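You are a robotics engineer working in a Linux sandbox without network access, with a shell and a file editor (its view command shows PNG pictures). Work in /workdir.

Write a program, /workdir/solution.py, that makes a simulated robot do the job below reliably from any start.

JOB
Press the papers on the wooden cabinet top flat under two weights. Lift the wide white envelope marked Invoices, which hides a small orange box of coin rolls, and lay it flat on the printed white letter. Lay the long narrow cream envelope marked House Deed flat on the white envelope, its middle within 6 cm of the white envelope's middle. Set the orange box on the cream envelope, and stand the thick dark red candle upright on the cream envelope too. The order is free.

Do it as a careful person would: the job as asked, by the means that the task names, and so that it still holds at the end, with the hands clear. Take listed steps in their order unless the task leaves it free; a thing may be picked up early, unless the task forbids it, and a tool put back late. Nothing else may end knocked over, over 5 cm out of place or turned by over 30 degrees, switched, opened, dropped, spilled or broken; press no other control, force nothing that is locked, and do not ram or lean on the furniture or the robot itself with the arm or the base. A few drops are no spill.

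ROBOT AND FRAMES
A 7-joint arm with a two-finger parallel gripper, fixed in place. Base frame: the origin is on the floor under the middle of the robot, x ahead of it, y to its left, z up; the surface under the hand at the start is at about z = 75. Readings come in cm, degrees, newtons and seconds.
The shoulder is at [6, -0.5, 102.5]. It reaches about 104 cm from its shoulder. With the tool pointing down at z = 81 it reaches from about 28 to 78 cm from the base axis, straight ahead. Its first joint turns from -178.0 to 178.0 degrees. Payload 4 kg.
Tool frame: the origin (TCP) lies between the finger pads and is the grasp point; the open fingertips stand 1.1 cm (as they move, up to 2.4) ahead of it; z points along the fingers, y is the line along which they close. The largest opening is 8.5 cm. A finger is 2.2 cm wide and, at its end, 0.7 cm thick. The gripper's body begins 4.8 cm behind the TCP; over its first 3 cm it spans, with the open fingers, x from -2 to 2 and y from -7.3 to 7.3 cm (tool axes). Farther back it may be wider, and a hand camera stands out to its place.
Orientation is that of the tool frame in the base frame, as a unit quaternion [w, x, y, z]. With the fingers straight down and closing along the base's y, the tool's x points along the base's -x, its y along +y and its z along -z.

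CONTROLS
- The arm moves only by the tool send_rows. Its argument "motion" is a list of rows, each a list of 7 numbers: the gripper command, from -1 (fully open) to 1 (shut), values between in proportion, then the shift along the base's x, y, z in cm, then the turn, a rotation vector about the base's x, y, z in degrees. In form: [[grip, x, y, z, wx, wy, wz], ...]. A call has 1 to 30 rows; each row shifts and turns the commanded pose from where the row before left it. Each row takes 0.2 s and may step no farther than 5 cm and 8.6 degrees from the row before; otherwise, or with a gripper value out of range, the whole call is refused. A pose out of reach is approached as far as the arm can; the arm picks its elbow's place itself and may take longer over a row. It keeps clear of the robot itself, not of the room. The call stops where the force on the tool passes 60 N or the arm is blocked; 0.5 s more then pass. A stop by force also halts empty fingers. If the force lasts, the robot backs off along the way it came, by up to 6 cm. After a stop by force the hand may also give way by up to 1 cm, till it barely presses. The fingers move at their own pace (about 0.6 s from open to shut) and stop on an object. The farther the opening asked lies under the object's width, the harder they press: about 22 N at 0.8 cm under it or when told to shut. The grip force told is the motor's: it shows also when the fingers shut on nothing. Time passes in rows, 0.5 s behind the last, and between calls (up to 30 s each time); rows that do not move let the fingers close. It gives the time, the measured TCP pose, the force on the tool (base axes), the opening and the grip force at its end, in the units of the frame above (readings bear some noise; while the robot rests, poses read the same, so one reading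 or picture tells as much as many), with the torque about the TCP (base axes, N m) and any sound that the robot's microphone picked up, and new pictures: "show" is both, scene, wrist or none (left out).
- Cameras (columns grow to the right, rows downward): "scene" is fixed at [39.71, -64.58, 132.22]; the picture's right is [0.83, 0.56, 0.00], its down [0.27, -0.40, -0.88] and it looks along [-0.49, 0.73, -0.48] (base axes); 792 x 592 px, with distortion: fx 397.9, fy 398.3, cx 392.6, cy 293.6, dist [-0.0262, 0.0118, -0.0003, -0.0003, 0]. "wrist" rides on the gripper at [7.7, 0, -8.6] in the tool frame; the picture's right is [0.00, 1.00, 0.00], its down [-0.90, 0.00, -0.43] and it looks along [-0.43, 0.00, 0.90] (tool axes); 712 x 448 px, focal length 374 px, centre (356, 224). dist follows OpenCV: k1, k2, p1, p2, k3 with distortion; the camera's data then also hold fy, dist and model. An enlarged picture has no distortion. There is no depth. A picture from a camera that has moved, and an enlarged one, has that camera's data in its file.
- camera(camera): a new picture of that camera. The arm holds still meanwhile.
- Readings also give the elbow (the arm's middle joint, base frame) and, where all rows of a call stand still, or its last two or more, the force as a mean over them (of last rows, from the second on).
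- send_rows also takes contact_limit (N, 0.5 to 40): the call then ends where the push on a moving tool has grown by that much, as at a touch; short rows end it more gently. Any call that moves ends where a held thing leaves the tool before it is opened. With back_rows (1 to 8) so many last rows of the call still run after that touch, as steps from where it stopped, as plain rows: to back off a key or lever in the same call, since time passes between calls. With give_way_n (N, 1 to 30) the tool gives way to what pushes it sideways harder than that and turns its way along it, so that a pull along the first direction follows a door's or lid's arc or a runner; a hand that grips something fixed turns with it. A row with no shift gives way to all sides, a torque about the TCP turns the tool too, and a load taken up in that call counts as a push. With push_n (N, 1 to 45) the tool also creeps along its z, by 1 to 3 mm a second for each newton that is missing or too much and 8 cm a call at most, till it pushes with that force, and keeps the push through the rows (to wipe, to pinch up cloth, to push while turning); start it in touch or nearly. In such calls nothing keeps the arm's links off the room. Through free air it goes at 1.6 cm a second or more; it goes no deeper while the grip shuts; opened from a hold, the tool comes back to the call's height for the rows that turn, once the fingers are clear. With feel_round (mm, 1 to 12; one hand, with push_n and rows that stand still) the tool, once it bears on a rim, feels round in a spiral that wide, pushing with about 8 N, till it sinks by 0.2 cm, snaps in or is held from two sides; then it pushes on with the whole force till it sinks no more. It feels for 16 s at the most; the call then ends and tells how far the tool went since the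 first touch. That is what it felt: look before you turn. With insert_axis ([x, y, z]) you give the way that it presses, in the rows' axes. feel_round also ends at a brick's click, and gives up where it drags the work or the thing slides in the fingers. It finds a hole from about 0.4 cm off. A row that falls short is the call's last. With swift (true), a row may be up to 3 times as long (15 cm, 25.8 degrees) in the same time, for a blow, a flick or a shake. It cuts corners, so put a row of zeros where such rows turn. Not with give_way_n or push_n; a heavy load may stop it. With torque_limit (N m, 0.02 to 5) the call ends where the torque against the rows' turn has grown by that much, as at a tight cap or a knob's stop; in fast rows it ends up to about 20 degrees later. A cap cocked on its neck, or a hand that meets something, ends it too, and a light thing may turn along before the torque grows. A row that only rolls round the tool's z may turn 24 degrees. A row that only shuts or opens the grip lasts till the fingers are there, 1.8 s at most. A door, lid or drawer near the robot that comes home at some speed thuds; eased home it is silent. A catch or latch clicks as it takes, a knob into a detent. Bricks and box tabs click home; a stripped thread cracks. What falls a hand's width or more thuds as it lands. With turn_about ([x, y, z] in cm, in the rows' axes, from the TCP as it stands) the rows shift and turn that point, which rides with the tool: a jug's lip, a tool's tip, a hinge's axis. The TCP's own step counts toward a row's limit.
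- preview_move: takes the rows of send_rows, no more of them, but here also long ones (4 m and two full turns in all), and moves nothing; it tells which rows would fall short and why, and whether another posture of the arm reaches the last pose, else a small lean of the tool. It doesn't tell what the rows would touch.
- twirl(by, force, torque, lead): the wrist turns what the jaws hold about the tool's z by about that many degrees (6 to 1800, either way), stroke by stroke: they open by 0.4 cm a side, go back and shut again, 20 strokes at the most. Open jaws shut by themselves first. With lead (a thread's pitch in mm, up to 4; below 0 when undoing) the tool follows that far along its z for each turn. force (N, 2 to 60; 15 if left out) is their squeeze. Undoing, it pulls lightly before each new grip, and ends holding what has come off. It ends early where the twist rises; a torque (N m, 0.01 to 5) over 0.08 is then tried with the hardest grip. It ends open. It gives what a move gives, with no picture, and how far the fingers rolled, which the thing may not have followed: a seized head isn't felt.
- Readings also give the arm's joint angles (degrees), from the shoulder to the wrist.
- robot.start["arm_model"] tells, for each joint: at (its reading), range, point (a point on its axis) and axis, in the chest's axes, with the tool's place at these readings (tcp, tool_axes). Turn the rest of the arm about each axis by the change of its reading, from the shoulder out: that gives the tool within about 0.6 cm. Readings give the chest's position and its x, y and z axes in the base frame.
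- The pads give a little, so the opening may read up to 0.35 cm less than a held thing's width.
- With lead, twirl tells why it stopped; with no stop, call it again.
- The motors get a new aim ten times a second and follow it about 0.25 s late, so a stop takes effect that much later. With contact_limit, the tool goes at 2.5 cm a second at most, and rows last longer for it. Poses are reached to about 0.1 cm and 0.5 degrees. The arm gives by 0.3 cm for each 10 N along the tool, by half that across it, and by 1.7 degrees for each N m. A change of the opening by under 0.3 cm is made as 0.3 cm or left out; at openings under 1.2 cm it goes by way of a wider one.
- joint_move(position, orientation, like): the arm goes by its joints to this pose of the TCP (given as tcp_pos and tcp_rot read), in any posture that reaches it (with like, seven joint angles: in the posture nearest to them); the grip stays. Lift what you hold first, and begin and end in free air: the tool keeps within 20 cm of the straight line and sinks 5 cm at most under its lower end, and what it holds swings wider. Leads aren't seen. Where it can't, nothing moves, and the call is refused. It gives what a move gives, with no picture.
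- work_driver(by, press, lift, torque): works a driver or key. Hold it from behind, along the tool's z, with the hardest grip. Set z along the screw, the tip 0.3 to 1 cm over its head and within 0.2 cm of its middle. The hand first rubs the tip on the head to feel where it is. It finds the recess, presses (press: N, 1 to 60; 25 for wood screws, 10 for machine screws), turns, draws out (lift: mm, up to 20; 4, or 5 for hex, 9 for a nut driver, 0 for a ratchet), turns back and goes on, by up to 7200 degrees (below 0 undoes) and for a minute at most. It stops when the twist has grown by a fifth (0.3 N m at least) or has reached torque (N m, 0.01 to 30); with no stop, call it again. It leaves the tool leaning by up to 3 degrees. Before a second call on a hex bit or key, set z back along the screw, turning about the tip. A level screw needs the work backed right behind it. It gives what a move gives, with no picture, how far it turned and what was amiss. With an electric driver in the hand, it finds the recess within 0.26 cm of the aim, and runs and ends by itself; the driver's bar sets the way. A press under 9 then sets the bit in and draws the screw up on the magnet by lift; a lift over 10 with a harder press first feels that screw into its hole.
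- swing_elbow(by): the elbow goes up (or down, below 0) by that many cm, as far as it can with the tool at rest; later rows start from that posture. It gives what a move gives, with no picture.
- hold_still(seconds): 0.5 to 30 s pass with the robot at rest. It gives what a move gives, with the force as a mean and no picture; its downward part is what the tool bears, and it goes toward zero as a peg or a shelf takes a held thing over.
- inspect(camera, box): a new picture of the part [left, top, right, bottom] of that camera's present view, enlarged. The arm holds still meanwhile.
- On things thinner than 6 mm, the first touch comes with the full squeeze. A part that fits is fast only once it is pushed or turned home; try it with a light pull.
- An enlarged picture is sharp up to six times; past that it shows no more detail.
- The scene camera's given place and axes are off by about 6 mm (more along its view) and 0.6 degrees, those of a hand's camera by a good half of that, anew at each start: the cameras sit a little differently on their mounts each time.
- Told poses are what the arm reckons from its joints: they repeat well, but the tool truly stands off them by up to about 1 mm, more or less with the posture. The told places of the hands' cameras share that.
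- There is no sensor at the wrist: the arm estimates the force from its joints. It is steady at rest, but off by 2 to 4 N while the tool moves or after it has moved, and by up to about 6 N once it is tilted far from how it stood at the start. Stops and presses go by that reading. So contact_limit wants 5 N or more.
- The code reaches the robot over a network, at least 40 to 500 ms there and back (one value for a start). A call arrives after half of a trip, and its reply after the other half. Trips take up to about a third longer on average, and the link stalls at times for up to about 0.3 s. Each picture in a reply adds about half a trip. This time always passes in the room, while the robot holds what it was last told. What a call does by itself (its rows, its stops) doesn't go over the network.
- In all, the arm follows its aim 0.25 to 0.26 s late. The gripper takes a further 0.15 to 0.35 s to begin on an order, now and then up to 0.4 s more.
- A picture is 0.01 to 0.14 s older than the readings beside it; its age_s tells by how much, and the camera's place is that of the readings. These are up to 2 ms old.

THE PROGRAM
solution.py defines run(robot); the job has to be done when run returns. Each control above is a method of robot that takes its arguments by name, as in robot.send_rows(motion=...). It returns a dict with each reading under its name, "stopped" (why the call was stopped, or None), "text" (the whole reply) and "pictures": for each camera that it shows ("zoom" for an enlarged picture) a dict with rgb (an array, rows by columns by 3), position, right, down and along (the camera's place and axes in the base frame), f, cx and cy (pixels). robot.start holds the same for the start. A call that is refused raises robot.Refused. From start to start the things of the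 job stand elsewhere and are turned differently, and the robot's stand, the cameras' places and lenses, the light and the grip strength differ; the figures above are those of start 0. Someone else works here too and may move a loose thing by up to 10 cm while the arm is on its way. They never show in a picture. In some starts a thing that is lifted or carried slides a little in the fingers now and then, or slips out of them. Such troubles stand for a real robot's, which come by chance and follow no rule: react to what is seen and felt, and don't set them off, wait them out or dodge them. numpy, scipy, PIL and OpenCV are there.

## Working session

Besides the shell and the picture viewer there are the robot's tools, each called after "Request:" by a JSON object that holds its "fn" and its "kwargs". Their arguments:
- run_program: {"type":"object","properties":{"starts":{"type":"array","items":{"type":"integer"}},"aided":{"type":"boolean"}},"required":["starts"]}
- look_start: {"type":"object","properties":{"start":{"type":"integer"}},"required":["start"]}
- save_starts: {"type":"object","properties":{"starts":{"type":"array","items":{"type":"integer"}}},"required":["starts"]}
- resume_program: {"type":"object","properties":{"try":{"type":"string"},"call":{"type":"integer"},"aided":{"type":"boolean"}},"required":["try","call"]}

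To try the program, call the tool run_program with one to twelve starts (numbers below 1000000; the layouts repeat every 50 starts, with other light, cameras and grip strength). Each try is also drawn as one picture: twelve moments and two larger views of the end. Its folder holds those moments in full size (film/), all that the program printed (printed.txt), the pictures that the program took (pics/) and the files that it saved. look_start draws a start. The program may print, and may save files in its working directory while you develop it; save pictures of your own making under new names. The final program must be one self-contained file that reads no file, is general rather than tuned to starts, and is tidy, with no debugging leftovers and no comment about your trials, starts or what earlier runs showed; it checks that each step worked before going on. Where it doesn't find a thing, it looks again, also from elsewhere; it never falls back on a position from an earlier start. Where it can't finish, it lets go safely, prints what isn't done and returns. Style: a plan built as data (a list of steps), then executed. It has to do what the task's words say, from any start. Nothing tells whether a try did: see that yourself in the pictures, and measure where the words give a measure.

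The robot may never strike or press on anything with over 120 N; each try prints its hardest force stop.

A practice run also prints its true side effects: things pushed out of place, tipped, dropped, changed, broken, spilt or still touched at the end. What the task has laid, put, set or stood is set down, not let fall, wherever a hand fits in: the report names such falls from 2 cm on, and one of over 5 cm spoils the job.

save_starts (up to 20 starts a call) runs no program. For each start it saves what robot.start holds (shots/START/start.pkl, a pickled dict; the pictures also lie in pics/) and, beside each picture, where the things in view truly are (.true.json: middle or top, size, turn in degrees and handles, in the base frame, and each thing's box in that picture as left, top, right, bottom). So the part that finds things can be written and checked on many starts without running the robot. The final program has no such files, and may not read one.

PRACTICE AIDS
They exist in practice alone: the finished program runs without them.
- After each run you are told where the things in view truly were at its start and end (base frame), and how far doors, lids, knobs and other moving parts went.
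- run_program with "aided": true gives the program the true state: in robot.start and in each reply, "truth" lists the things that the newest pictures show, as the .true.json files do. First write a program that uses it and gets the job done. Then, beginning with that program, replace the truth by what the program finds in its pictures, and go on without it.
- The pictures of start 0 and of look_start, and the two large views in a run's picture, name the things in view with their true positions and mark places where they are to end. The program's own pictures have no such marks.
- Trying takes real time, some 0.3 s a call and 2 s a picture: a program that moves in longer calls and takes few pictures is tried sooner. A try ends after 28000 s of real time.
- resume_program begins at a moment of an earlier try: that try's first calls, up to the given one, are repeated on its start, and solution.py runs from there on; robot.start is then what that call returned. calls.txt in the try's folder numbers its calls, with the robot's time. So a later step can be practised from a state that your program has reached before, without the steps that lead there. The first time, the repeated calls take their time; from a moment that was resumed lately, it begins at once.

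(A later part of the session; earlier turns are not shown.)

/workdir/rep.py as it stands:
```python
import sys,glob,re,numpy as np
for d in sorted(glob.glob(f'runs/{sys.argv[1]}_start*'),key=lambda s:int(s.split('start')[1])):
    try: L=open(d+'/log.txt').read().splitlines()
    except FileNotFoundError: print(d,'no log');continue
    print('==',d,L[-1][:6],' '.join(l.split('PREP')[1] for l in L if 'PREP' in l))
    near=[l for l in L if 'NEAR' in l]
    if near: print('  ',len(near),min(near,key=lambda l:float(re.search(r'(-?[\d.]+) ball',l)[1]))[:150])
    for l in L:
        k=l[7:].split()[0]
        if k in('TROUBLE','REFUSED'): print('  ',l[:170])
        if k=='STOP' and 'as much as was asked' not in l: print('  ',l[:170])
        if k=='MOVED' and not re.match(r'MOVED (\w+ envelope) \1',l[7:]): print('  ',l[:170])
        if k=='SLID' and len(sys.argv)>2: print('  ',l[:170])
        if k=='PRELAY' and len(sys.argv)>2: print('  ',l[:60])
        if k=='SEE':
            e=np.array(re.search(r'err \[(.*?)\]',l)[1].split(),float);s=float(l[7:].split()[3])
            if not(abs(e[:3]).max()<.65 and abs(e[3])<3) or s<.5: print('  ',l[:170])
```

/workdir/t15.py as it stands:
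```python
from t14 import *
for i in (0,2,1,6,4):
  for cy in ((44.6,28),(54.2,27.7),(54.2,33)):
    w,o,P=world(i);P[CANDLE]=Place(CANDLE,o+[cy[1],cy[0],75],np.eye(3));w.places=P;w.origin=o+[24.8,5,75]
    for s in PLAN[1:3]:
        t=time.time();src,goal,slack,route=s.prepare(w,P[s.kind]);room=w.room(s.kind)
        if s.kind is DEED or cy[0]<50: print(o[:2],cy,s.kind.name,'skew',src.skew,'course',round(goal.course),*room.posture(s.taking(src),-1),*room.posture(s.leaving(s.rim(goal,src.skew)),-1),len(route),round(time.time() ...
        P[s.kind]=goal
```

```bash
cd /workdir && python3 t15.py | cut -c1-190 | grep cream
```

```text
[0. 0.] (44.6, 28) cream envelope skew 10 course 126 [ 93.3  61.5 -11.3  78.8 -95.  -81.4 127.3] 3.947956407786087 [-70.8  64.3   0.3 133.2 113.3 -72.9 104.7] 5.276035032502264 13 12.6
[0. 0.] (54.2, 27.7) cream envelope skew -10 course 26 [  97.6   78.6   -0.2   33.4 -115.1  -98.5  156.5] 2.0674002182281916 [  75.7   62.4    0.2  123.7 -149.1  -74.8   88.7] 4.610687285581
[0. 0.] (54.2, 33) cream envelope skew 10 course 126 [ 93.3  61.5 -11.3  78.8 -95.  -81.4 127.3] 3.4440331765020455 [-70.8  64.3   0.3 133.2 113.3 -72.9 104.7] 5.276035032502264 14 13.9
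[ 0. -5.] (44.6, 28) cream envelope skew 10 course 116 [ 93.2  57.6 -11.8  90.5 -94.4 -81.3 119.4] 3.9479563210535566 [-81.8  64.3   0.2 133.1 114.3 -72.6 104.4] 5.172003894831919 11 14.3
[ 0. -5.] (54.2, 27.7) cream envelope skew -10 course 141 [  98.2   70.    -0.1   54.5 -116.7  -93.4  145. ] 2.0674788292862725 [-70.5  63.2   0.3 129.  109.  -76.1 103.6] 4.713093486112091 
[ 0. -5.] (54.2, 33) cream envelope skew 10 course 116 [ 93.2  57.6 -11.8  90.5 -94.4 -81.3 119.4] 3.4440338528591155 [-81.8  64.3   0.2 133.1 114.3 -72.6 104.4] 5.172003894831919 10 11.1
[  0. -10.] (44.6, 28) cream envelope skew 10 course 101 [ 93.4  54.5 -12.3 101.1 -94.1 -81.2 111.7] 3.8713896570168913 [-111.2   68.8  -19.2  136.2  116.2  -52.8  100.6] 2.6878549798121867 
[  0. -10.] (54.2, 27.7) cream envelope skew -10 course 126 [  98.8   64.1   -0.    69.8 -117.4  -89.6  136.4] 2.067487622819445 [-99.2  67.2 -19.7 131.9 110.7 -56.4 101.3] 3.107437277559825
[  0. -10.] (54.2, 33) cream envelope skew 10 course 101 [ 93.4  54.5 -12.3 101.1 -94.1 -81.2 111.7] 3.444034290309815 [-111.2   68.8  -19.2  136.2  116.2  -52.8  100.6] 2.6878549798121867 1
[ 5. -5.] (44.6, 28) cream envelope skew 10 course 106 [ 87.6  57.2 -11.8  92.  -89.9 -78.4 119.4] 3.9479565854541168 [-94.9  70.7 -18.7 139.8 100.2 -54.6 112.7] 2.5104100896718933 13 14.8
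[ 5. -5.] (54.2, 27.7) cream envelope skew -10 course 131 [  93.8   69.3   -0.    56.3 -114.2  -89.7  145.5] 2.067480256329526 [-83.6  67.9 -19.5 133.8  97.4 -58.3 108.9] 3.4980987733669053 
[ 5. -5.] (54.2, 33) cream envelope skew 10 course 106 [ 94.9  56.2   0.1  92.3 -95.8 -70.2 119.9] 3.426581953816701 [-94.9  70.7 -18.7 139.8 100.2 -54.6 112.7] 2.5104100896718933 14 17.5
[ 15. -10.] (44.6, 28) cream envelope skew 10 course 96 [ 83.   53.1   0.1 102.7 -82.3 -64.8 111.9] 3.9479577532163326 [-65.2  66.1   0.3 137.5  78.5 -84.6 111.6] 4.6529106894292145 8 11.0
[ 15. -10.] (54.2, 27.7) cream envelope skew -10 course 116 [  84.6   63.6    0.1   71.1 -107.7  -79.8  139.6] 2.0674892858041836 [-58.7  64.5   0.4 133.6  72.6 -85.6 109.2] 4.82484802894101
[ 15. -10.] (54.2, 33) cream envelope skew 10 course 96 [ 83.   53.1   0.1 102.7 -82.3 -64.8 111.9] 3.444037677654421 [-65.2  66.1   0.3 137.5  78.5 -84.6 111.6] 4.6529106894292145 9 8.7
```

Request:
{"fn": "run_program", "kwargs": {"starts": [15,20,23,14,11,12,13,16,17,18], "aided": true}}

```text
start 15: the program ran to its end; ended at 492 s after 250 calls; force stops 0; side effects: none; picture: runs/021_start15/film.png
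truly, at the start (base frame, cm): invoice envelope middle [31.5, 23.0, 80.3], turned 0.0 degrees; letter middle [33.5, 0.0, 75.0], its own corners [[27.7, -11.5, 75.0], [41.6, -10.0, 75.0], [39.3, 11.5, 75.0], [25.4, 10.0, 75.0]], 100% lying open; deed envelope middle [37.5, 68.0, 80.9], turned 90.0 degrees; coin roll box middle [31.5, 23.0, 77.5], turned 90.0 degrees; pillar candle middle [27.9, 46.7, 86.2], turned -1.0 degrees; chair backrest middle [-30.8, 56.5, 91.7], turned to -0.0 degrees (shut 0.0, open 25.0)
truly, at the end (base frame, cm): invoice envelope middle [33.3, -1.0, 75.4], turned -3.0 degrees; letter middle [33.2, -1.1, 75.0], its own corners [[26.8, -12.2, 75.0], [40.8, -11.5, 75.0], [39.7, 10.0, 75.0], [25.7, 9.3, 75.0]], 100% lying open; deed envelope middle [34.3, -0.2, 76.0], turned 140.0 degrees; coin roll box middle [38.2, -3.5, 78.8], turned 49.0 degrees; pillar candle middle [30.0, 3.3, 87.6], turned -1.0 degrees; framed lake photo middle [54.5, -2.2, 88.3], turned -97.0 degrees; pale blue award panel middle [53.1, -17.4, 87.7], turned -100.0 degrees; small framed photo middle [52.0, 31.7, 86.2], turned -85.0 degrees
truly, parts that move: chair backrest turns from 0 (shut) to 25 (open) degrees: -0 at the start, -0 to -0 on the way, -0 at the end; lateral file upper drawer slides from 0 (shut) to 360 (open) mm: 0 at the start, 0 to 0 on the way, 0 at the end
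While trying to set the orange box on the cream envelope: the orange box is slipping.
The papers lie stacked under both weights.

start 20: the program ran to its end; ended at 423 s after 238 calls; force stops 0; side effects: none; picture: runs/021_start20/film.png
truly, at the start (base frame, cm): invoice envelope middle [31.5, 23.0, 80.3], turned 0.0 degrees; letter middle [33.5, 0.0, 75.0], its own corners [[27.7, -11.5, 75.0], [41.6, -10.0, 75.0], [39.3, 11.5, 75.0], [25.4, 10.0, 75.0]], 100% lying open; deed envelope middle [37.5, 68.0, 80.9], turned 90.0 degrees; coin roll box middle [31.5, 23.0, 77.5], turned 90.0 degrees; pillar candle middle [27.8, 47.9, 86.2], turned -104.0 degrees; chair backrest middle [-30.8, 56.5, 91.7], turned to -0.0 degrees (shut 0.0, open 25.0)
truly, at the end (base frame, cm): invoice envelope middle [33.5, -0.1, 75.4], turned -4.0 degrees; letter middle [33.5, 0.2, 75.0], its own corners [[27.7, -11.2, 75.0], [41.6, -9.8, 75.0], [39.4, 11.7, 75.0], [25.5, 10.2, 75.0]], 100% lying open; deed envelope middle [34.2, 0.7, 76.0], turned 148.0 degrees; coin roll box middle [38.5, -1.9, 78.8], turned 58.0 degrees; pillar candle middle [29.6, 3.6, 87.6], turned -104.0 degrees; framed lake photo middle [54.5, -2.2, 88.3], turned -97.0 degrees; pale blue award panel middle [53.1, -17.4, 87.7], turned -100.0 degrees
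truly, parts that move: chair backrest turns from 0 (shut) to 25 (open) degrees: -0 at the start, -0 to -0 on the way, -0 at the end; hutch third door turns from 0 (shut) to 95 (open) degrees: 0 at the start, 0 to 0 on the way, 0 at the end; hutch fourth door turns from 0 (shut) to 95 (open) degrees: 0 at the start, 0 to 0 on the way, 0 at the end; lateral file upper drawer slides from 0 (shut) to 360 (open) mm: 0 at the start, 0 to 0 on the way, 0 at the end; hutch second door turns from 0 (shut) to 95 (open) degrees: 0 at the start, 0 to 0 on the way, 0 at the end
The papers lie stacked under both weights.

start 23: the program ran to its end; ended at 431 s after 227 calls; force stops 0; side effects: none; picture: runs/021_start23/film.png
truly, at the start (base frame, cm): invoice envelope middle [31.5, 28.0, 80.3], turned 0.0 degrees; letter middle [33.5, 5.0, 75.0], its own corners [[27.7, -6.5, 75.0], [41.6, -5.0, 75.0], [39.3, 16.5, 75.0], [25.4, 15.0, 75.0]], 100% lying open; deed envelope middle [37.5, 73.0, 80.9], turned 90.0 degrees; coin roll box middle [31.5, 28.0, 77.5], turned 90.0 degrees; pillar candle middle [30.6, 49.9, 86.2], turned -143.0 degrees
truly, at the end (base frame, cm): invoice envelope middle [33.5, 4.5, 75.4], turned -5.0 degrees; letter middle [33.6, 5.1, 75.0], its own corners [[27.8, -6.4, 75.0], [41.7, -4.9, 75.0], [39.4, 16.6, 75.0], [25.4, 15.1, 75.0]], 100% lying open; deed envelope middle [33.9, 5.0, 76.0], turned 132.0 degrees; coin roll box middle [37.4, 1.2, 78.8], turned 42.0 degrees; pillar candle middle [30.1, 9.1, 87.6], turned -143.0 degrees; framed lake photo middle [54.5, 2.8, 88.3], turned -97.0 degrees; pale blue award panel middle [53.1, -12.4, 87.7], turned -100.0 degrees
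truly, parts that move: hutch third door turns from 0 (shut) to 95 (open) degrees: 0 at the start, 0 to 0 on the way, 0 at the end; hutch fourth door turns from 0 (shut) to 95 (open) degrees: 0 at the start, 0 to 0 on the way, 0 at the end; lateral file upper drawer slides from 0 (shut) to 360 (open) mm: 0 at the start, 0 to 0 on the way, 0 at the end; hutch second door turns from 0 (shut) to 95 (open) degrees: 0 at the start, 0 to 0 on the way, 0 at the end
The papers lie stacked under both weights.

start 14: the program ran to its end; ended at 418 s after 239 calls; force stops 0; side effects: none; picture: runs/021_start14/film.png
truly, at the start (base frame, cm): invoice envelope middle [31.5, 18.0, 80.3], turned 0.0 degrees; letter middle [33.5, -5.0, 75.0], its own corners [[27.7, -16.5, 75.0], [41.6, -15.0, 75.0], [39.3, 6.5, 75.0], [25.4, 5.0, 75.0]], 100% lying open; deed envelope middle [37.5, 63.0, 80.9], turned 90.0 degrees; pillar candle middle [30.6, 42.8, 86.2], turned -136.0 degrees; black award plaque middle [48.5, 38.9, 86.2], turned -92.0 degrees
truly, at the end (base frame, cm): invoice envelope middle [32.4, -8.6, 75.4], turned -9.0 degrees; letter middle [33.0, -5.7, 75.0], its own corners [[26.6, -16.9, 75.0], [40.5, -16.2, 75.0], [39.4, 5.4, 75.0], [25.5, 4.7, 75.0]], 100% lying open; deed envelope middle [33.7, -8.7, 76.0], turned 105.0 degrees; coin roll box middle [29.1, -10.9, 78.8], turned -8.0 degrees; pillar candle middle [30.5, -1.1, 87.6], turned -139.0 degrees; framed lake photo middle [54.5, -7.2, 88.3], turned -97.0 degrees; pale blue award panel middle [53.1, -22.4, 87.7], turned -100.0 degrees
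truly, parts that move: hutch third door turns from 0 (shut) to 95 (open) degrees: 0 at the start, 0 to 0 on the way, 0 at the end; hutch fourth door turns from 0 (shut) to 95 (open) degrees: 0 at the start, 0 to 0 on the way, 0 at the end; lateral file upper drawer slides from 0 (shut) to 360 (open) mm: 0 at the start, 0 to 0 on the way, 0 at the end; hutch second door turns from 0 (shut) to 95 (open) degrees: 0 at the start, 0 to 0 on the way, 0 at the end
While trying to set the orange box on the cream envelope: the orange box is slipping.
The papers lie stacked under both weights.

start 11: the program ran to its end; ended at 417 s after 227 calls; force stops 0; side effects: none; picture: runs/021_start11/film.png
truly, at the start (base frame, cm): invoice envelope middle [36.5, 23.0, 80.3], turned 0.0 degrees; letter middle [38.5, 0.0, 75.0], its own corners [[32.7, -11.5, 75.0], [46.6, -10.0, 75.0], [44.3, 11.5, 75.0], [30.4, 10.0, 75.0]], 100% lying open; deed envelope middle [42.5, 68.0, 80.9], turned 90.0 degrees; pillar candle middle [33.0, 40.9, 86.2], turned -151.0 degrees; small framed photo middle [57.0, 31.7, 86.2], turned -85.0 degrees; black award plaque middle [53.5, 43.9, 86.2], turned -92.0 degrees; book middle [52.2, 39.8, 78.7], turned -93.0 degrees
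truly, at the end (base frame, cm): invoice envelope middle [38.5, -0.5, 75.5], turned 1.0 degrees; letter middle [38.6, 0.2, 75.0], its own corners [[32.8, -11.3, 75.0], [46.8, -9.7, 75.0], [44.3, 11.7, 75.0], [30.4, 10.2, 75.0]], 100% lying open; deed envelope middle [39.4, -0.5, 76.1], turned 113.0 degrees; coin roll box middle [41.3, -5.2, 78.9], turned 23.0 degrees; pillar candle middle [37.4, 4.7, 87.6], turned -151.0 degrees; framed lake photo middle [59.5, -2.2, 88.3], turned -97.0 degrees; pale blue award panel middle [58.1, -17.4, 87.7], turned -100.0 degrees; hutch fourth door middle [47.8, -3.8, 151.0], turned to 0.0 degrees (shut 0.0, open 95.0)
truly, parts that move: hutch third door turns from 0 (shut) to 95 (open) degrees: 0 at the start, 0 to 0 on the way, 0 at the end; hutch fourth door turns from 0 (shut) to 95 (open) degrees: 0 at the start, 0 to 0 on the way, 0 at the end; lateral file upper drawer slides from 0 (shut) to 360 (open) mm: 0 at the start, 0 to 0 on the way, 0 at the end; hutch second door turns from 0 (shut) to 95 (open) degrees: 0 at the start, 0 to 0 on the way, 0 at the end
The papers lie stacked under both weights.

start 12: the program ran to its end; ended at 491 s after 223 calls; force stops 0; side effects: none; picture: runs/021_start12/film.png
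truly, at the start (base frame, cm): invoice envelope middle [36.5, 23.0, 80.3], turned 0.0 degrees; letter middle [38.5, 0.0, 75.0], its own corners [[32.7, -11.5, 75.0], [46.6, -10.0, 75.0], [44.3, 11.5, 75.0], [30.4, 10.0, 75.0]], 100% lying open; deed envelope middle [42.5, 68.0, 80.9], turned 90.0 degrees; pillar candle middle [33.5, 42.0, 86.2], turned -63.0 degrees; small framed photo middle [57.0, 31.7, 86.2], turned -85.0 degrees; black award plaque middle [53.5, 43.9, 86.2], turned -92.0 degrees; hutch third door middle [47.8, 35.6, 151.0], turned to 0.0 degrees (shut 0.0, open 95.0); book middle [52.2, 39.8, 78.7], turned -93.0 degrees; book middle [51.9, 40.2, 76.2], turned -93.0 degrees; framed lake photo middle [59.5, -2.2, 88.3], turned -97.0 degrees
truly, at the end (base frame, cm): invoice envelope middle [38.4, -0.6, 75.4], turned 1.0 degrees; letter middle [38.6, 0.1, 75.0], its own corners [[32.8, -11.4, 75.0], [46.7, -9.9, 75.0], [44.4, 11.5, 75.0], [30.5, 10.0, 75.0]], 100% lying open; deed envelope middle [39.0, -0.9, 76.0], turned 112.0 degrees; coin roll box middle [40.8, -5.8, 78.8], turned 22.0 degrees; pillar candle middle [36.9, 4.2, 87.6], turned -63.0 degrees; framed lake photo middle [59.5, -2.2, 88.3], turned -97.0 degrees; pale blue award panel middle [58.1, -17.4, 87.7], turned -100.0 degrees; hutch fourth door middle [47.8, -3.8, 151.0], turned to 0.0 degrees (shut 0.0, open 95.0)
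truly, parts that move: hutch third door turns from 0 (shut) to 95 (open) degrees: 0 at the start, 0 to 0 on the way, 0 at the end; hutch fourth door turns from 0 (shut) to 95 (open) degrees: 0 at the start, 0 to 0 on the way, 0 at the end; lateral file upper drawer slides from 0 (shut) to 360 (open) mm: 0 at the start, 0 to 0 on the way, 0 at the end; hutch second door turns from 0 (shut) to 95 (open) degrees: 0 at the start, 0 to 0 on the way, 0 at the end
The papers lie stacked under both weights.

start 13: the program ran to its end; ended at 465 s after 226 calls; force stops 0; side effects: none; picture: runs/021_start13/film.png
truly, at the start (base frame, cm): invoice envelope middle [31.5, 23.0, 80.3], turned 0.0 degrees; letter middle [33.5, 0.0, 75.0], its own corners [[27.7, -11.5, 75.0], [41.6, -10.0, 75.0], [39.3, 11.5, 75.0], [25.4, 10.0, 75.0]], 100% lying open; deed envelope middle [37.5, 68.0, 80.9], turned 90.0 degrees; coin roll box middle [31.5, 23.0, 77.5], turned 90.0 degrees; pillar candle middle [28.9, 47.0, 86.2], turned 41.0 degrees; small framed photo middle [52.0, 31.7, 86.2], turned -85.0 degrees; hutch third door middle [42.8, 35.6, 151.0], turned to 0.0 degrees (shut 0.0, open 95.0); black award plaque middle [48.5, 43.9, 86.2], turned -92.0 degrees; framed lake photo middle [54.5, -2.2, 88.3], turned -97.0 degrees; hutch fourth door middle [42.8, -3.8, 151.0], turned to 0.0 degrees (shut 0.0, open 95.0)
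truly, at the end (base frame, cm): invoice envelope middle [33.5, -0.3, 75.4], turned -4.0 degrees; letter middle [33.5, 0.1, 75.0], its own corners [[27.7, -11.3, 75.0], [41.6, -9.9, 75.0], [39.4, 11.6, 75.0], [25.4, 10.2, 75.0]], 100% lying open; deed envelope middle [34.4, -0.2, 76.0], turned 133.0 degrees; coin roll box middle [37.9, -3.9, 78.8], turned 43.0 degrees; pillar candle middle [30.8, 3.9, 87.6], turned 40.0 degrees; framed lake photo middle [54.5, -2.2, 88.3], turned -97.0 degrees; pale blue award panel middle [53.1, -17.4, 87.7], turned -100.0 degrees
truly, parts that move: hutch third door turns from 0 (shut) to 95 (open) degrees: 0 at the start, 0 to 0 on the way, 0 at the end; hutch fourth door turns from 0 (shut) to 95 (open) degrees: 0 at the start, 0 to 0 on the way, 0 at the end; lateral file upper drawer slides from 0 (shut) to 360 (open) mm: 0 at the start, 0 to 0 on the way, 0 at the end; hutch second door turns from 0 (shut) to 95 (open) degrees: 0 at the start, 0 to 0 on the way, 0 at the end
The papers lie stacked under both weights.

start 16: the program ran to its end; ended at 497 s after 240 calls; force stops 0; side effects: none; picture: runs/021_start16/film.png
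truly, at the start (base frame, cm): invoice envelope middle [31.5, 18.0, 80.3], turned 0.0 degrees; letter middle [33.5, -5.0, 75.0], its own corners [[27.7, -16.5, 75.0], [41.6, -15.0, 75.0], [39.3, 6.5, 75.0], [25.4, 5.0, 75.0]], 100% lying open; deed envelope middle [37.5, 63.0, 80.9], turned 90.0 degrees; pillar candle middle [32.7, 40.4, 86.2], turned -20.0 degrees; black award plaque middle [48.5, 38.9, 86.2], turned -92.0 degrees; small framed photo middle [52.0, 26.7, 86.2], turned -85.0 degrees; book middle [47.2, 34.8, 78.7], turned -93.0 degrees
truly, at the end (base frame, cm): invoice envelope middle [33.3, -4.6, 75.4], turned 0.0 degrees; letter middle [33.4, -4.9, 75.0], its own corners [[27.5, -16.4, 75.0], [41.5, -15.0, 75.0], [39.3, 6.5, 75.0], [25.4, 5.1, 75.0]], 100% lying open; deed envelope middle [34.2, -4.9, 76.0], turned 113.0 degrees; coin roll box middle [36.1, -9.7, 78.8], turned 23.0 degrees; pillar candle middle [32.0, 0.2, 87.6], turned -21.0 degrees; framed lake photo middle [54.5, -7.2, 88.3], turned -97.0 degrees; pale blue award panel middle [53.1, -22.4, 87.7], turned -100.0 degrees; hutch fourth door middle [42.8, -8.8, 151.0], turned to 0.0 degrees (shut 0.0, open 95.0)
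truly, parts that move: hutch third door turns from 0 (shut) to 95 (open) degrees: 0 at the start, 0 to 0 on the way, 0 at the end; hutch fourth door turns from 0 (shut) to 95 (open) degrees: 0 at the start, 0 to 0 on the way, 0 at the end; lateral file upper drawer slides from 0 (shut) to 360 (open) mm: 0 at the start, 0 to 0 on the way, 0 at the end; hutch second door turns from 0 (shut) to 95 (open) degrees: 0 at the start, 0 to 0 on the way, 0 at the end
The papers lie stacked under both weights.

start 17: the program ran to its end; ended at 503 s after 224 calls; force stops 0; side effects: none; picture: runs/021_start17/film.png
truly, at the start (base frame, cm): invoice envelope middle [31.5, 23.0, 80.3], turned 0.0 degrees; letter middle [33.5, 0.0, 75.0], its own corners [[27.7, -11.5, 75.0], [41.6, -10.0, 75.0], [39.3, 11.5, 75.0], [25.4, 10.0, 75.0]], 100% lying open; deed envelope middle [37.5, 68.0, 80.9], turned 90.0 degrees; pillar candle middle [30.3, 44.8, 86.2], turned 127.0 degrees; black award plaque middle [48.5, 43.9, 86.2], turned -92.0 degrees; small framed photo middle [52.0, 31.7, 86.2], turned -85.0 degrees; book middle [47.2, 39.8, 78.7], turned -93.0 degrees; book middle [46.9, 40.2, 76.2], turned -93.0 degrees; framed city print middle [70.5, 40.0, 93.0], turned -90.0 degrees; book middle [40.2, 68.6, 79.8], turned -74.0 degrees; book middle [40.1, 68.5, 78.1], turned -71.0 degrees
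truly, at the end (base frame, cm): invoice envelope middle [33.6, 0.0, 75.4], turned 1.0 degrees; letter middle [33.5, 0.0, 75.0], its own corners [[27.6, -11.4, 75.0], [41.6, -10.0, 75.0], [39.4, 11.5, 75.0], [25.4, 10.1, 75.0]], 100% lying open; deed envelope middle [34.3, 0.1, 76.0], turned 123.0 degrees; coin roll box middle [36.8, -4.2, 78.8], turned 33.0 degrees; pillar candle middle [31.0, 4.8, 87.6], turned 127.0 degrees; framed lake photo middle [54.5, -2.2, 88.3], turned -97.0 degrees; pale blue award panel middle [53.1, -17.4, 87.7], turned -100.0 degrees
truly, parts that move: hutch third door turns from 0 (shut) to 95 (open) degrees: 0 at the start, 0 to 0 on the way, 0 at the end; hutch fourth door turns from 0 (shut) to 95 (open) degrees: 0 at the start, 0 to 0 on the way, 0 at the end; lateral file upper drawer slides from 0 (shut) to 360 (open) mm: 0 at the start, 0 to 0 on the way, 0 at the end; hutch second door turns from 0 (shut) to 95 (open) degrees: 0 at the start, 0 to 0 on the way, 0 at the end
The papers lie stacked under both weights.

start 18: the program ran to its end; ended at 474 s after 240 calls; force stops 0; side effects: none; picture: runs/021_start18/film.png
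truly, at the start (base frame, cm): invoice envelope middle [31.5, 23.0, 80.3], turned 0.0 degrees; letter middle [33.5, 0.0, 75.0], its own corners [[27.7, -11.5, 75.0], [41.6, -10.0, 75.0], [39.3, 11.5, 75.0], [25.4, 10.0, 75.0]], 100% lying open; deed envelope middle [37.5, 68.0, 80.9], turned 90.0 degrees; pillar candle middle [28.8, 46.5, 86.2], turned -174.0 degrees; framed lake photo middle [54.5, -2.2, 88.3], turned -97.0 degrees; small framed photo middle [52.0, 31.7, 86.2], turned -85.0 degrees; pale blue award panel middle [53.1, -17.4, 87.7], turned -100.0 degrees; black award plaque middle [48.5, 43.9, 86.2], turned -92.0 degrees; book middle [47.2, 39.8, 78.7], turned -93.0 degrees; book middle [46.9, 40.2, 76.2], turned -93.0 degrees
truly, at the end (base frame, cm): invoice envelope middle [33.6, 0.0, 75.4], turned 1.0 degrees; letter middle [33.4, 0.0, 75.0], its own corners [[27.6, -11.5, 75.0], [41.5, -10.1, 75.0], [39.3, 11.4, 75.0], [25.4, 10.0, 75.0]], 100% lying open; deed envelope middle [34.3, 0.3, 76.0], turned 134.0 degrees; coin roll box middle [37.7, -3.3, 78.8], turned 44.0 degrees; pillar candle middle [30.3, 4.3, 87.6], turned -174.0 degrees; framed lake photo middle [54.5, -2.2, 88.3], turned -97.0 degrees; pale blue award panel middle [53.1, -17.4, 87.7], turned -100.0 degrees; small framed photo middle [52.0, 31.7, 86.2], turned -85.0 degrees
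truly, parts that move: hutch third door turns from 0 (shut) to 95 (open) degrees: 0 at the start, 0 to 0 on the way, 0 at the end; hutch fourth door turns from 0 (shut) to 95 (open) degrees: 0 at the start, 0 to 0 on the way, 0 at the end; lateral file upper drawer slides from 0 (shut) to 360 (open) mm: 0 at the start, 0 to 0 on the way, 0 at the end; hutch second door turns from 0 (shut) to 95 (open) degrees: 0 at the start, 0 to 0 on the way, 0 at the end
While trying to lay the cream envelope on the white one: the arm finds no free way.
The papers lie stacked under both weights.
```

```bash
cd /workdir && python3 rep.py 021 | cut -c1-150; awk '$1>250' runs/021_start14/log.txt | cut -c1-150
```

```text
== runs/021_start11  416.7  skew 0 course 91 route 5  skew 10 course 107 route 8
== runs/021_start12  489.9  skew 0 course 91 route 9  skew 10 course 106 route 12
     18.9 SEE letter 5 0.77 err [-0.4  -0.05  0.98  0.16] at [38.1  -0.05 75.98] 96
     18.9 SEE invoice 5 0.79 err [-0.44 -0.12  0.94  0.14] at [36.06 22.88 80.92] 90
     18.9 SEE deed 5 0.79 err [-0.39 -0.43  0.8  -0.08] at [42.11 67.57 81.4 ] 90
== runs/021_start13  464.5  skew 0 course 86 route 8  skew 0 course 126 route 11
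== runs/021_start14  418.3  skew 0 course 86 route 9  skew 5 course 106 route 12
    284.2 MOVED coin roll box invoice envelope [33.4, -5.1, 75.4] [32.4, -7.6, 75.4] -4.0 -8.0 tcp [33.52  6.8  81.34]
    284.2 MOVED coin roll box letter [33.5, -4.9, 75.0] [33.0, -5.8, 75.0] None None tcp [33.52  6.8  81.34]
    284.2 MOVED coin roll box deed envelope [34.5, -5.3, 76.0] [33.3, -8.3, 76.9] 112.0 106.0 tcp [33.52  6.8  81.34]
    287.5 MOVED coin roll box deed envelope [33.3, -8.4, 77.1] [33.3, -8.3, 78.2] 106.0 107.0 tcp [33.47  6.86 81.3 ]
    291.9 TROUBLE the orange box is slipping
    300.0 SEE coin 2 0.52 err [ 0.64  0.09 -0.79  0.38] at [34.24  6.79 75.01] 152
    300.0 SEE deed 2 0.60 err [ -3.68   2.27  -2.7  -24.81] at [29.62 -6.03 75.2 ] 82
    306.0 SEE coin 1 0.69 err [ 0.72 -0.05 -0.78 -0.11] at [34.32  6.65 75.02] 152
    312.9 MOVED coin roll box deed envelope [33.3, -8.4, 77.9] [33.7, -7.9, 77.8] 106.0 107.0 tcp [34.28  6.75 78.06]
    314.5 MOVED coin roll box deed envelope [33.7, -7.9, 77.7] [33.6, -8.1, 76.0] 107.0 106.0 tcp [34.22  6.81 80.72]
    342.2 SEE deed 2 0.68 err [ -4.02   1.79  -0.69 -24.87] at [29.78 -6.31 75.03] 81
    414.1 SEE deed 2 0.43 err [ -2.43   1.73  -0.95 -11.99] at [31.27 -6.97 74.75] 93
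    418.3 SEE deed 3 0.60 err [ -2.12   1.73  -1.05 -11.77] at [31.58 -6.97 74.65] 93
    418.3 SEE pillar 4 0.65 err [ 0.16 -0.03 -0.65  0.  ] at [30.66 -1.13 75.65] 75
== runs/021_start15  491.8  skew 0 course 91 route 8  skew -5 course 136 route 11
     22.0 SEE pillar 5 0.53 err [ 0.7  -0.1  -0.01  0.  ] at [28.6  46.6  74.99] 179
     22.0 SEE deed 5 0.69 err [ 0.67 -0.02 -0.47 -0.06] at [38.17 67.98 80.13] 90
    302.5 MOVED coin roll box invoice envelope [33.5, 0.7, 75.4] [33.2, -0.6, 75.4] 1.0 -3.0 tcp [33.67 14.64 81.01]
    302.5 MOVED coin roll box letter [33.6, 0.4, 75.0] [33.3, -0.9, 75.0] None None tcp [33.67 14.64 81.01]
    302.5 MOVED coin roll box deed envelope [34.5, 1.6, 76.0] [34.2, 0.3, 76.0] 143.0 139.0 tcp [33.67 14.64 81.01]
    310.5 TROUBLE the orange box is slipping
    317.8 SEE coin 2 0.44 err [-0.34 -0.19 -0.01  0.12] at [33.06 14.41 74.99] 167
    373.5 SEE coin 2 0.49 err [-0.23 -0.15 -0.14 -0.58] at [37.77 -3.55 76.16] 138
== runs/021_start16  496.2  skew 0 course 91 route 10  skew 10 course 105 route 12
== runs/021_start17  502.6  skew 0 course 91 route 9  skew 10 course 116 route 12
== runs/021_start18  473.3  skew 0 course 91 route 7  skew 0 course 126 route 14
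     20.7 SEE letter 5 0.79 err [-0.09  0.14  0.8  -0.14] at [33.41  0.14 75.8 ] 96
     20.7 SEE invoice 5 0.85 err [-0.11  0.08  0.83 -0.02] at [31.39 23.08 80.8 ] 90
     20.7 SEE deed 5 0.73 err [-0.25 -0.07  0.82 -0.18] at [37.25 67.93 81.42] 90
    145.3 TROUBLE the arm finds no free way
    473.3 SEE coin 2 0.49 err [ 0.   -0.11  0.02  0.51] at [37.7  -3.41 76.32] 135
== runs/021_start20  423.1  skew 0 course 86 route 8  skew -10 course 141 route 13
== runs/021_start23  431.0  skew 0 course 86 route 6  skew 10 course 126 route 10
 251.6 SEE deed 2 0.82 err [ 0.16 -0.01 -0.05 -0.06] at [34.66 -5.31 75.65] 112
 251.6 SEE invoice 2 0.96 err [ 0.09 -0.   -0.07  0.55] at [33.49 -5.1  74.95] 87
 261.2 SEE coin 2 0.54 err [-0.02  0.05 -0.01  0.15] at [31.48 18.05 74.99] 0
 261.2 SEE deed 3 0.83 err [ 0.18 -0.03 -0.12 -0.02] at [34.68 -5.33 75.58] 112
 261.2 DO coin roll box
 268.9 SEE coin 1 0.69 err [-0.03 -0.03 -0.03  0.12] at [31.47 17.97 74.97] 0
 273.8 SINK 0.8 [-0.    0.89] true -0.06
 275.8 HOLD coin roll box [ 0.03 -0.08  0.48] 6.92 27.4
 277.4 SINK 4 [-0.  1.] true -0.0
 278.9 SINK 4 [-0.    0.99] true -0.01
 280.6 SINK 4 [-0.    0.99] true -0.01
 282.1 SLID coin roll box [ 0.05 -0.03  0.42] [32.9, 9.6, 79.9] 0 6.89
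 282.1 SINK 4 [0.5  0.99] true 0.41
 284.2 MOVED coin roll box invoice envelope [33.4, -5.1, 75.4] [32.4, -7.6, 75.4] -4.0 -8.0 tcp [33.52  6.8  81.34]
 284.2 MOVED coin roll box letter [33.5, -4.9, 75.0] [33.0, -5.8, 75.0] None None tcp [33.52  6.8  81.34]
 284.2 MOVED coin roll box deed envelope [34.5, -5.3, 76.0] [33.3, -8.3, 76.9] 112.0 106.0 tcp [33.52  6.8  81.34]
 284.2 SLID coin roll box [ 0.02 -0.18  2.04] [33.3, 6.6, 78.4] 9 7.05
 284.2 SINK 4 [2.7  0.85] true 1.93
 285.5 STOP coin roll box stopped in row 2: the force on the tool changed by as much as was asked; the commanded pose now lies on the ro [33.52  6.77 
 287.5 MOVED coin roll box deed envelope [33.3, -8.4, 77.1] [33.3, -8.3, 78.2] 106.0 107.0 tcp [33.47  6.86 81.3 ]
 291.9 TROUBLE the orange box is slipping
 300.0 SEE coin 2 0.52 err [ 0.64  0.09 -0.79  0.38] at [34.24  6.79 75.01] 152
 300.0 SEE deed 2 0.60 err [ -3.68   2.27  -2.7  -24.81] at [29.62 -6.03 75.2 ] 82
 300.0 DO coin roll box
 306.0 SEE coin 1 0.69 err [ 0.72 -0.05 -0.78 -0.11] at [34.32  6.65 75.02] 152
 310.9 SINK 0.8 [0.1  0.81] true -0.77
 312.9 MOVED coin roll box deed envelope [33.3, -8.4, 77.9] [33.7, -7.9, 77.8] 106.0 107.0 tcp [34.28  6.75 78.06]
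 312.9 HOLD coin roll box [ 0.72 -0.1  -0.14] 7.49 26.6
 314.5 MOVED coin roll box deed envelope [33.7, -7.9, 77.7] [33.6, -8.1, 76.0] 107.0 106.0 tcp [34.22  6.81 80.72]
 314.5 SLID coin roll box [-0.03  0.06  0.66] [33.6, 7.1, 80.2] 4 6.89
 314.5 SINK 4 [0.9  0.86] true -0.0
 316.1 SINK 4 [-0.    0.99] true -0.84
 317.7 SINK 4 [0.1  0.98] true -0.82
 319.3 SINK 4 [-0.    0.99] true -0.99
 320.9 SINK 4 [-0.1   0.94] true -1.01
 322.4 SINK 4 [0.1  0.87] true -0.84
 324.1 SINK 4 [0.1  0.88] true -0.99
 325.6 SINK 4 [-0.    0.88] true -1.02
 327.8 STOP coin roll box stopped in row 7: the force on the tool changed by as much as was asked; the commanded pose now lies on the ro [ 29.06 -10.9
 342.2 SEE coin 2 0.53 err [ 0.26  0.03 -0.47  0.2 ] at [ 29.46 -10.37  75.83] 82
 342.2 SEE deed 2 0.68 err [ -4.02   1.79  -0.69 -24.87] at [29.78 -6.31 75.03] 81
 353.2 SEE pillar 2 0.70 err [-0.05  0.05 -0.02  0.  ] at [30.55 42.85 74.98] 163
 353.2 DO pillar candle
 356.6 SEE pillar 1 0.76 err [-0.02  0.08 -0.01  0.  ] at [30.58 42.88 74.99] 166
 362.0 SINK 0.8 [0.2  0.87] true 0.06
 364.0 HOLD pillar candle [-0.06  0.02  8.24] 6.53 28.0
 365.6 SINK 4 [-0.    0.99] true -0.0
 367.2 SINK 4 [-0.    0.99] true 0.06
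 368.8 SINK 4 [-0.1   0.98] true 0.01
 370.4 SINK 4 [-0.    0.97] true 0.19
 372.0 SINK 4 [-0.    0.99] true 0.1
 373.6 SLID pillar candle [ 0.01 -0.04  0.6 ] [30.6, 28.3, 88.4] 0 6.47
 373.6 SINK 4 [0.5  0.99] true 0.69
 375.4 SINK 4 [-0.    0.99] true 0.17
 377.0 SINK 4 [-0.    0.98] true 0.16
 378.6 SINK 4 [-0.    0.94] true 0.22
 380.2 SINK 4 [-0.    0.98] true 0.19
 381.8 SINK 4 [-0.  1.] true 0.16
 383.4 SINK 4 [0.1  0.98] true 0.18
 385.0 SINK 4 [-0.    0.85] true 0.13
 386.6 SINK 4 [-0.1   0.93] true 0.06
 388.1 SINK 4 [-0.    0.97] true 0.14
 389.8 SINK 4 [-0.    0.98] true 0.21
 391.5 STOP pillar candle stopped in row 5: the force on the tool changed by as much as was asked; the commanded pose now lies on the ro [30.68 -0.9  
 392.5 STOP pillar candle stopped in row 2: the force on the tool changed by as much as was asked; the commanded pose now lies on the ro [30.68 -0.9  
 393.6 STOP pillar candle stopped in row 2: the force on the tool changed by as much as was asked; the commanded pose now lies on the ro [30.69 -0.94 
 407.6 SEE pillar 2 0.66 err [ 0.15 -0.02 -0.63  0.  ] at [30.65 -1.12 75.67] 76
 407.6 SEE invoice 2 0.55 err [ 0.12  0.04 -0.12 -0.25] at [32.52 -8.56 74.91] 81
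 414.1 SEE invoice 3 0.55 err [ 0.12  0.   -0.14 -0.33] at [32.52 -8.6  74.89] 81
 414.1 SEE deed 2 0.43 err [ -2.43   1.73  -0.95 -11.99] at [31.27 -6.97 74.75] 93
 418.3 SEE deed 3 0.60 err [ -2.12   1.73  -1.05 -11.77] at [31.58 -6.97 74.65] 93
 418.3 SEE invoice 3 0.72 err [ 0.1   0.02 -0.1  -0.31] at [32.5  -8.58 74.92] 81
 418.3 SEE coin 3 0.66 err [ 0.23 -0.17 -0.64 -0.22] at [ 29.33 -11.07  75.66] 82
 418.3 SEE pillar 4 0.65 err [ 0.16 -0.03 -0.65  0.  ] at [30.66 -1.13 75.65] 75
 418.3 END {'invoice': ([32.4, -8.6, 75.4], 0), 'letter': ([33.0, -5.7, 75.0], None), 'deed': ([33.7, -8.7, 76.0], 0), 'pillar': ([30.5, -1.1, 87.6], 
```

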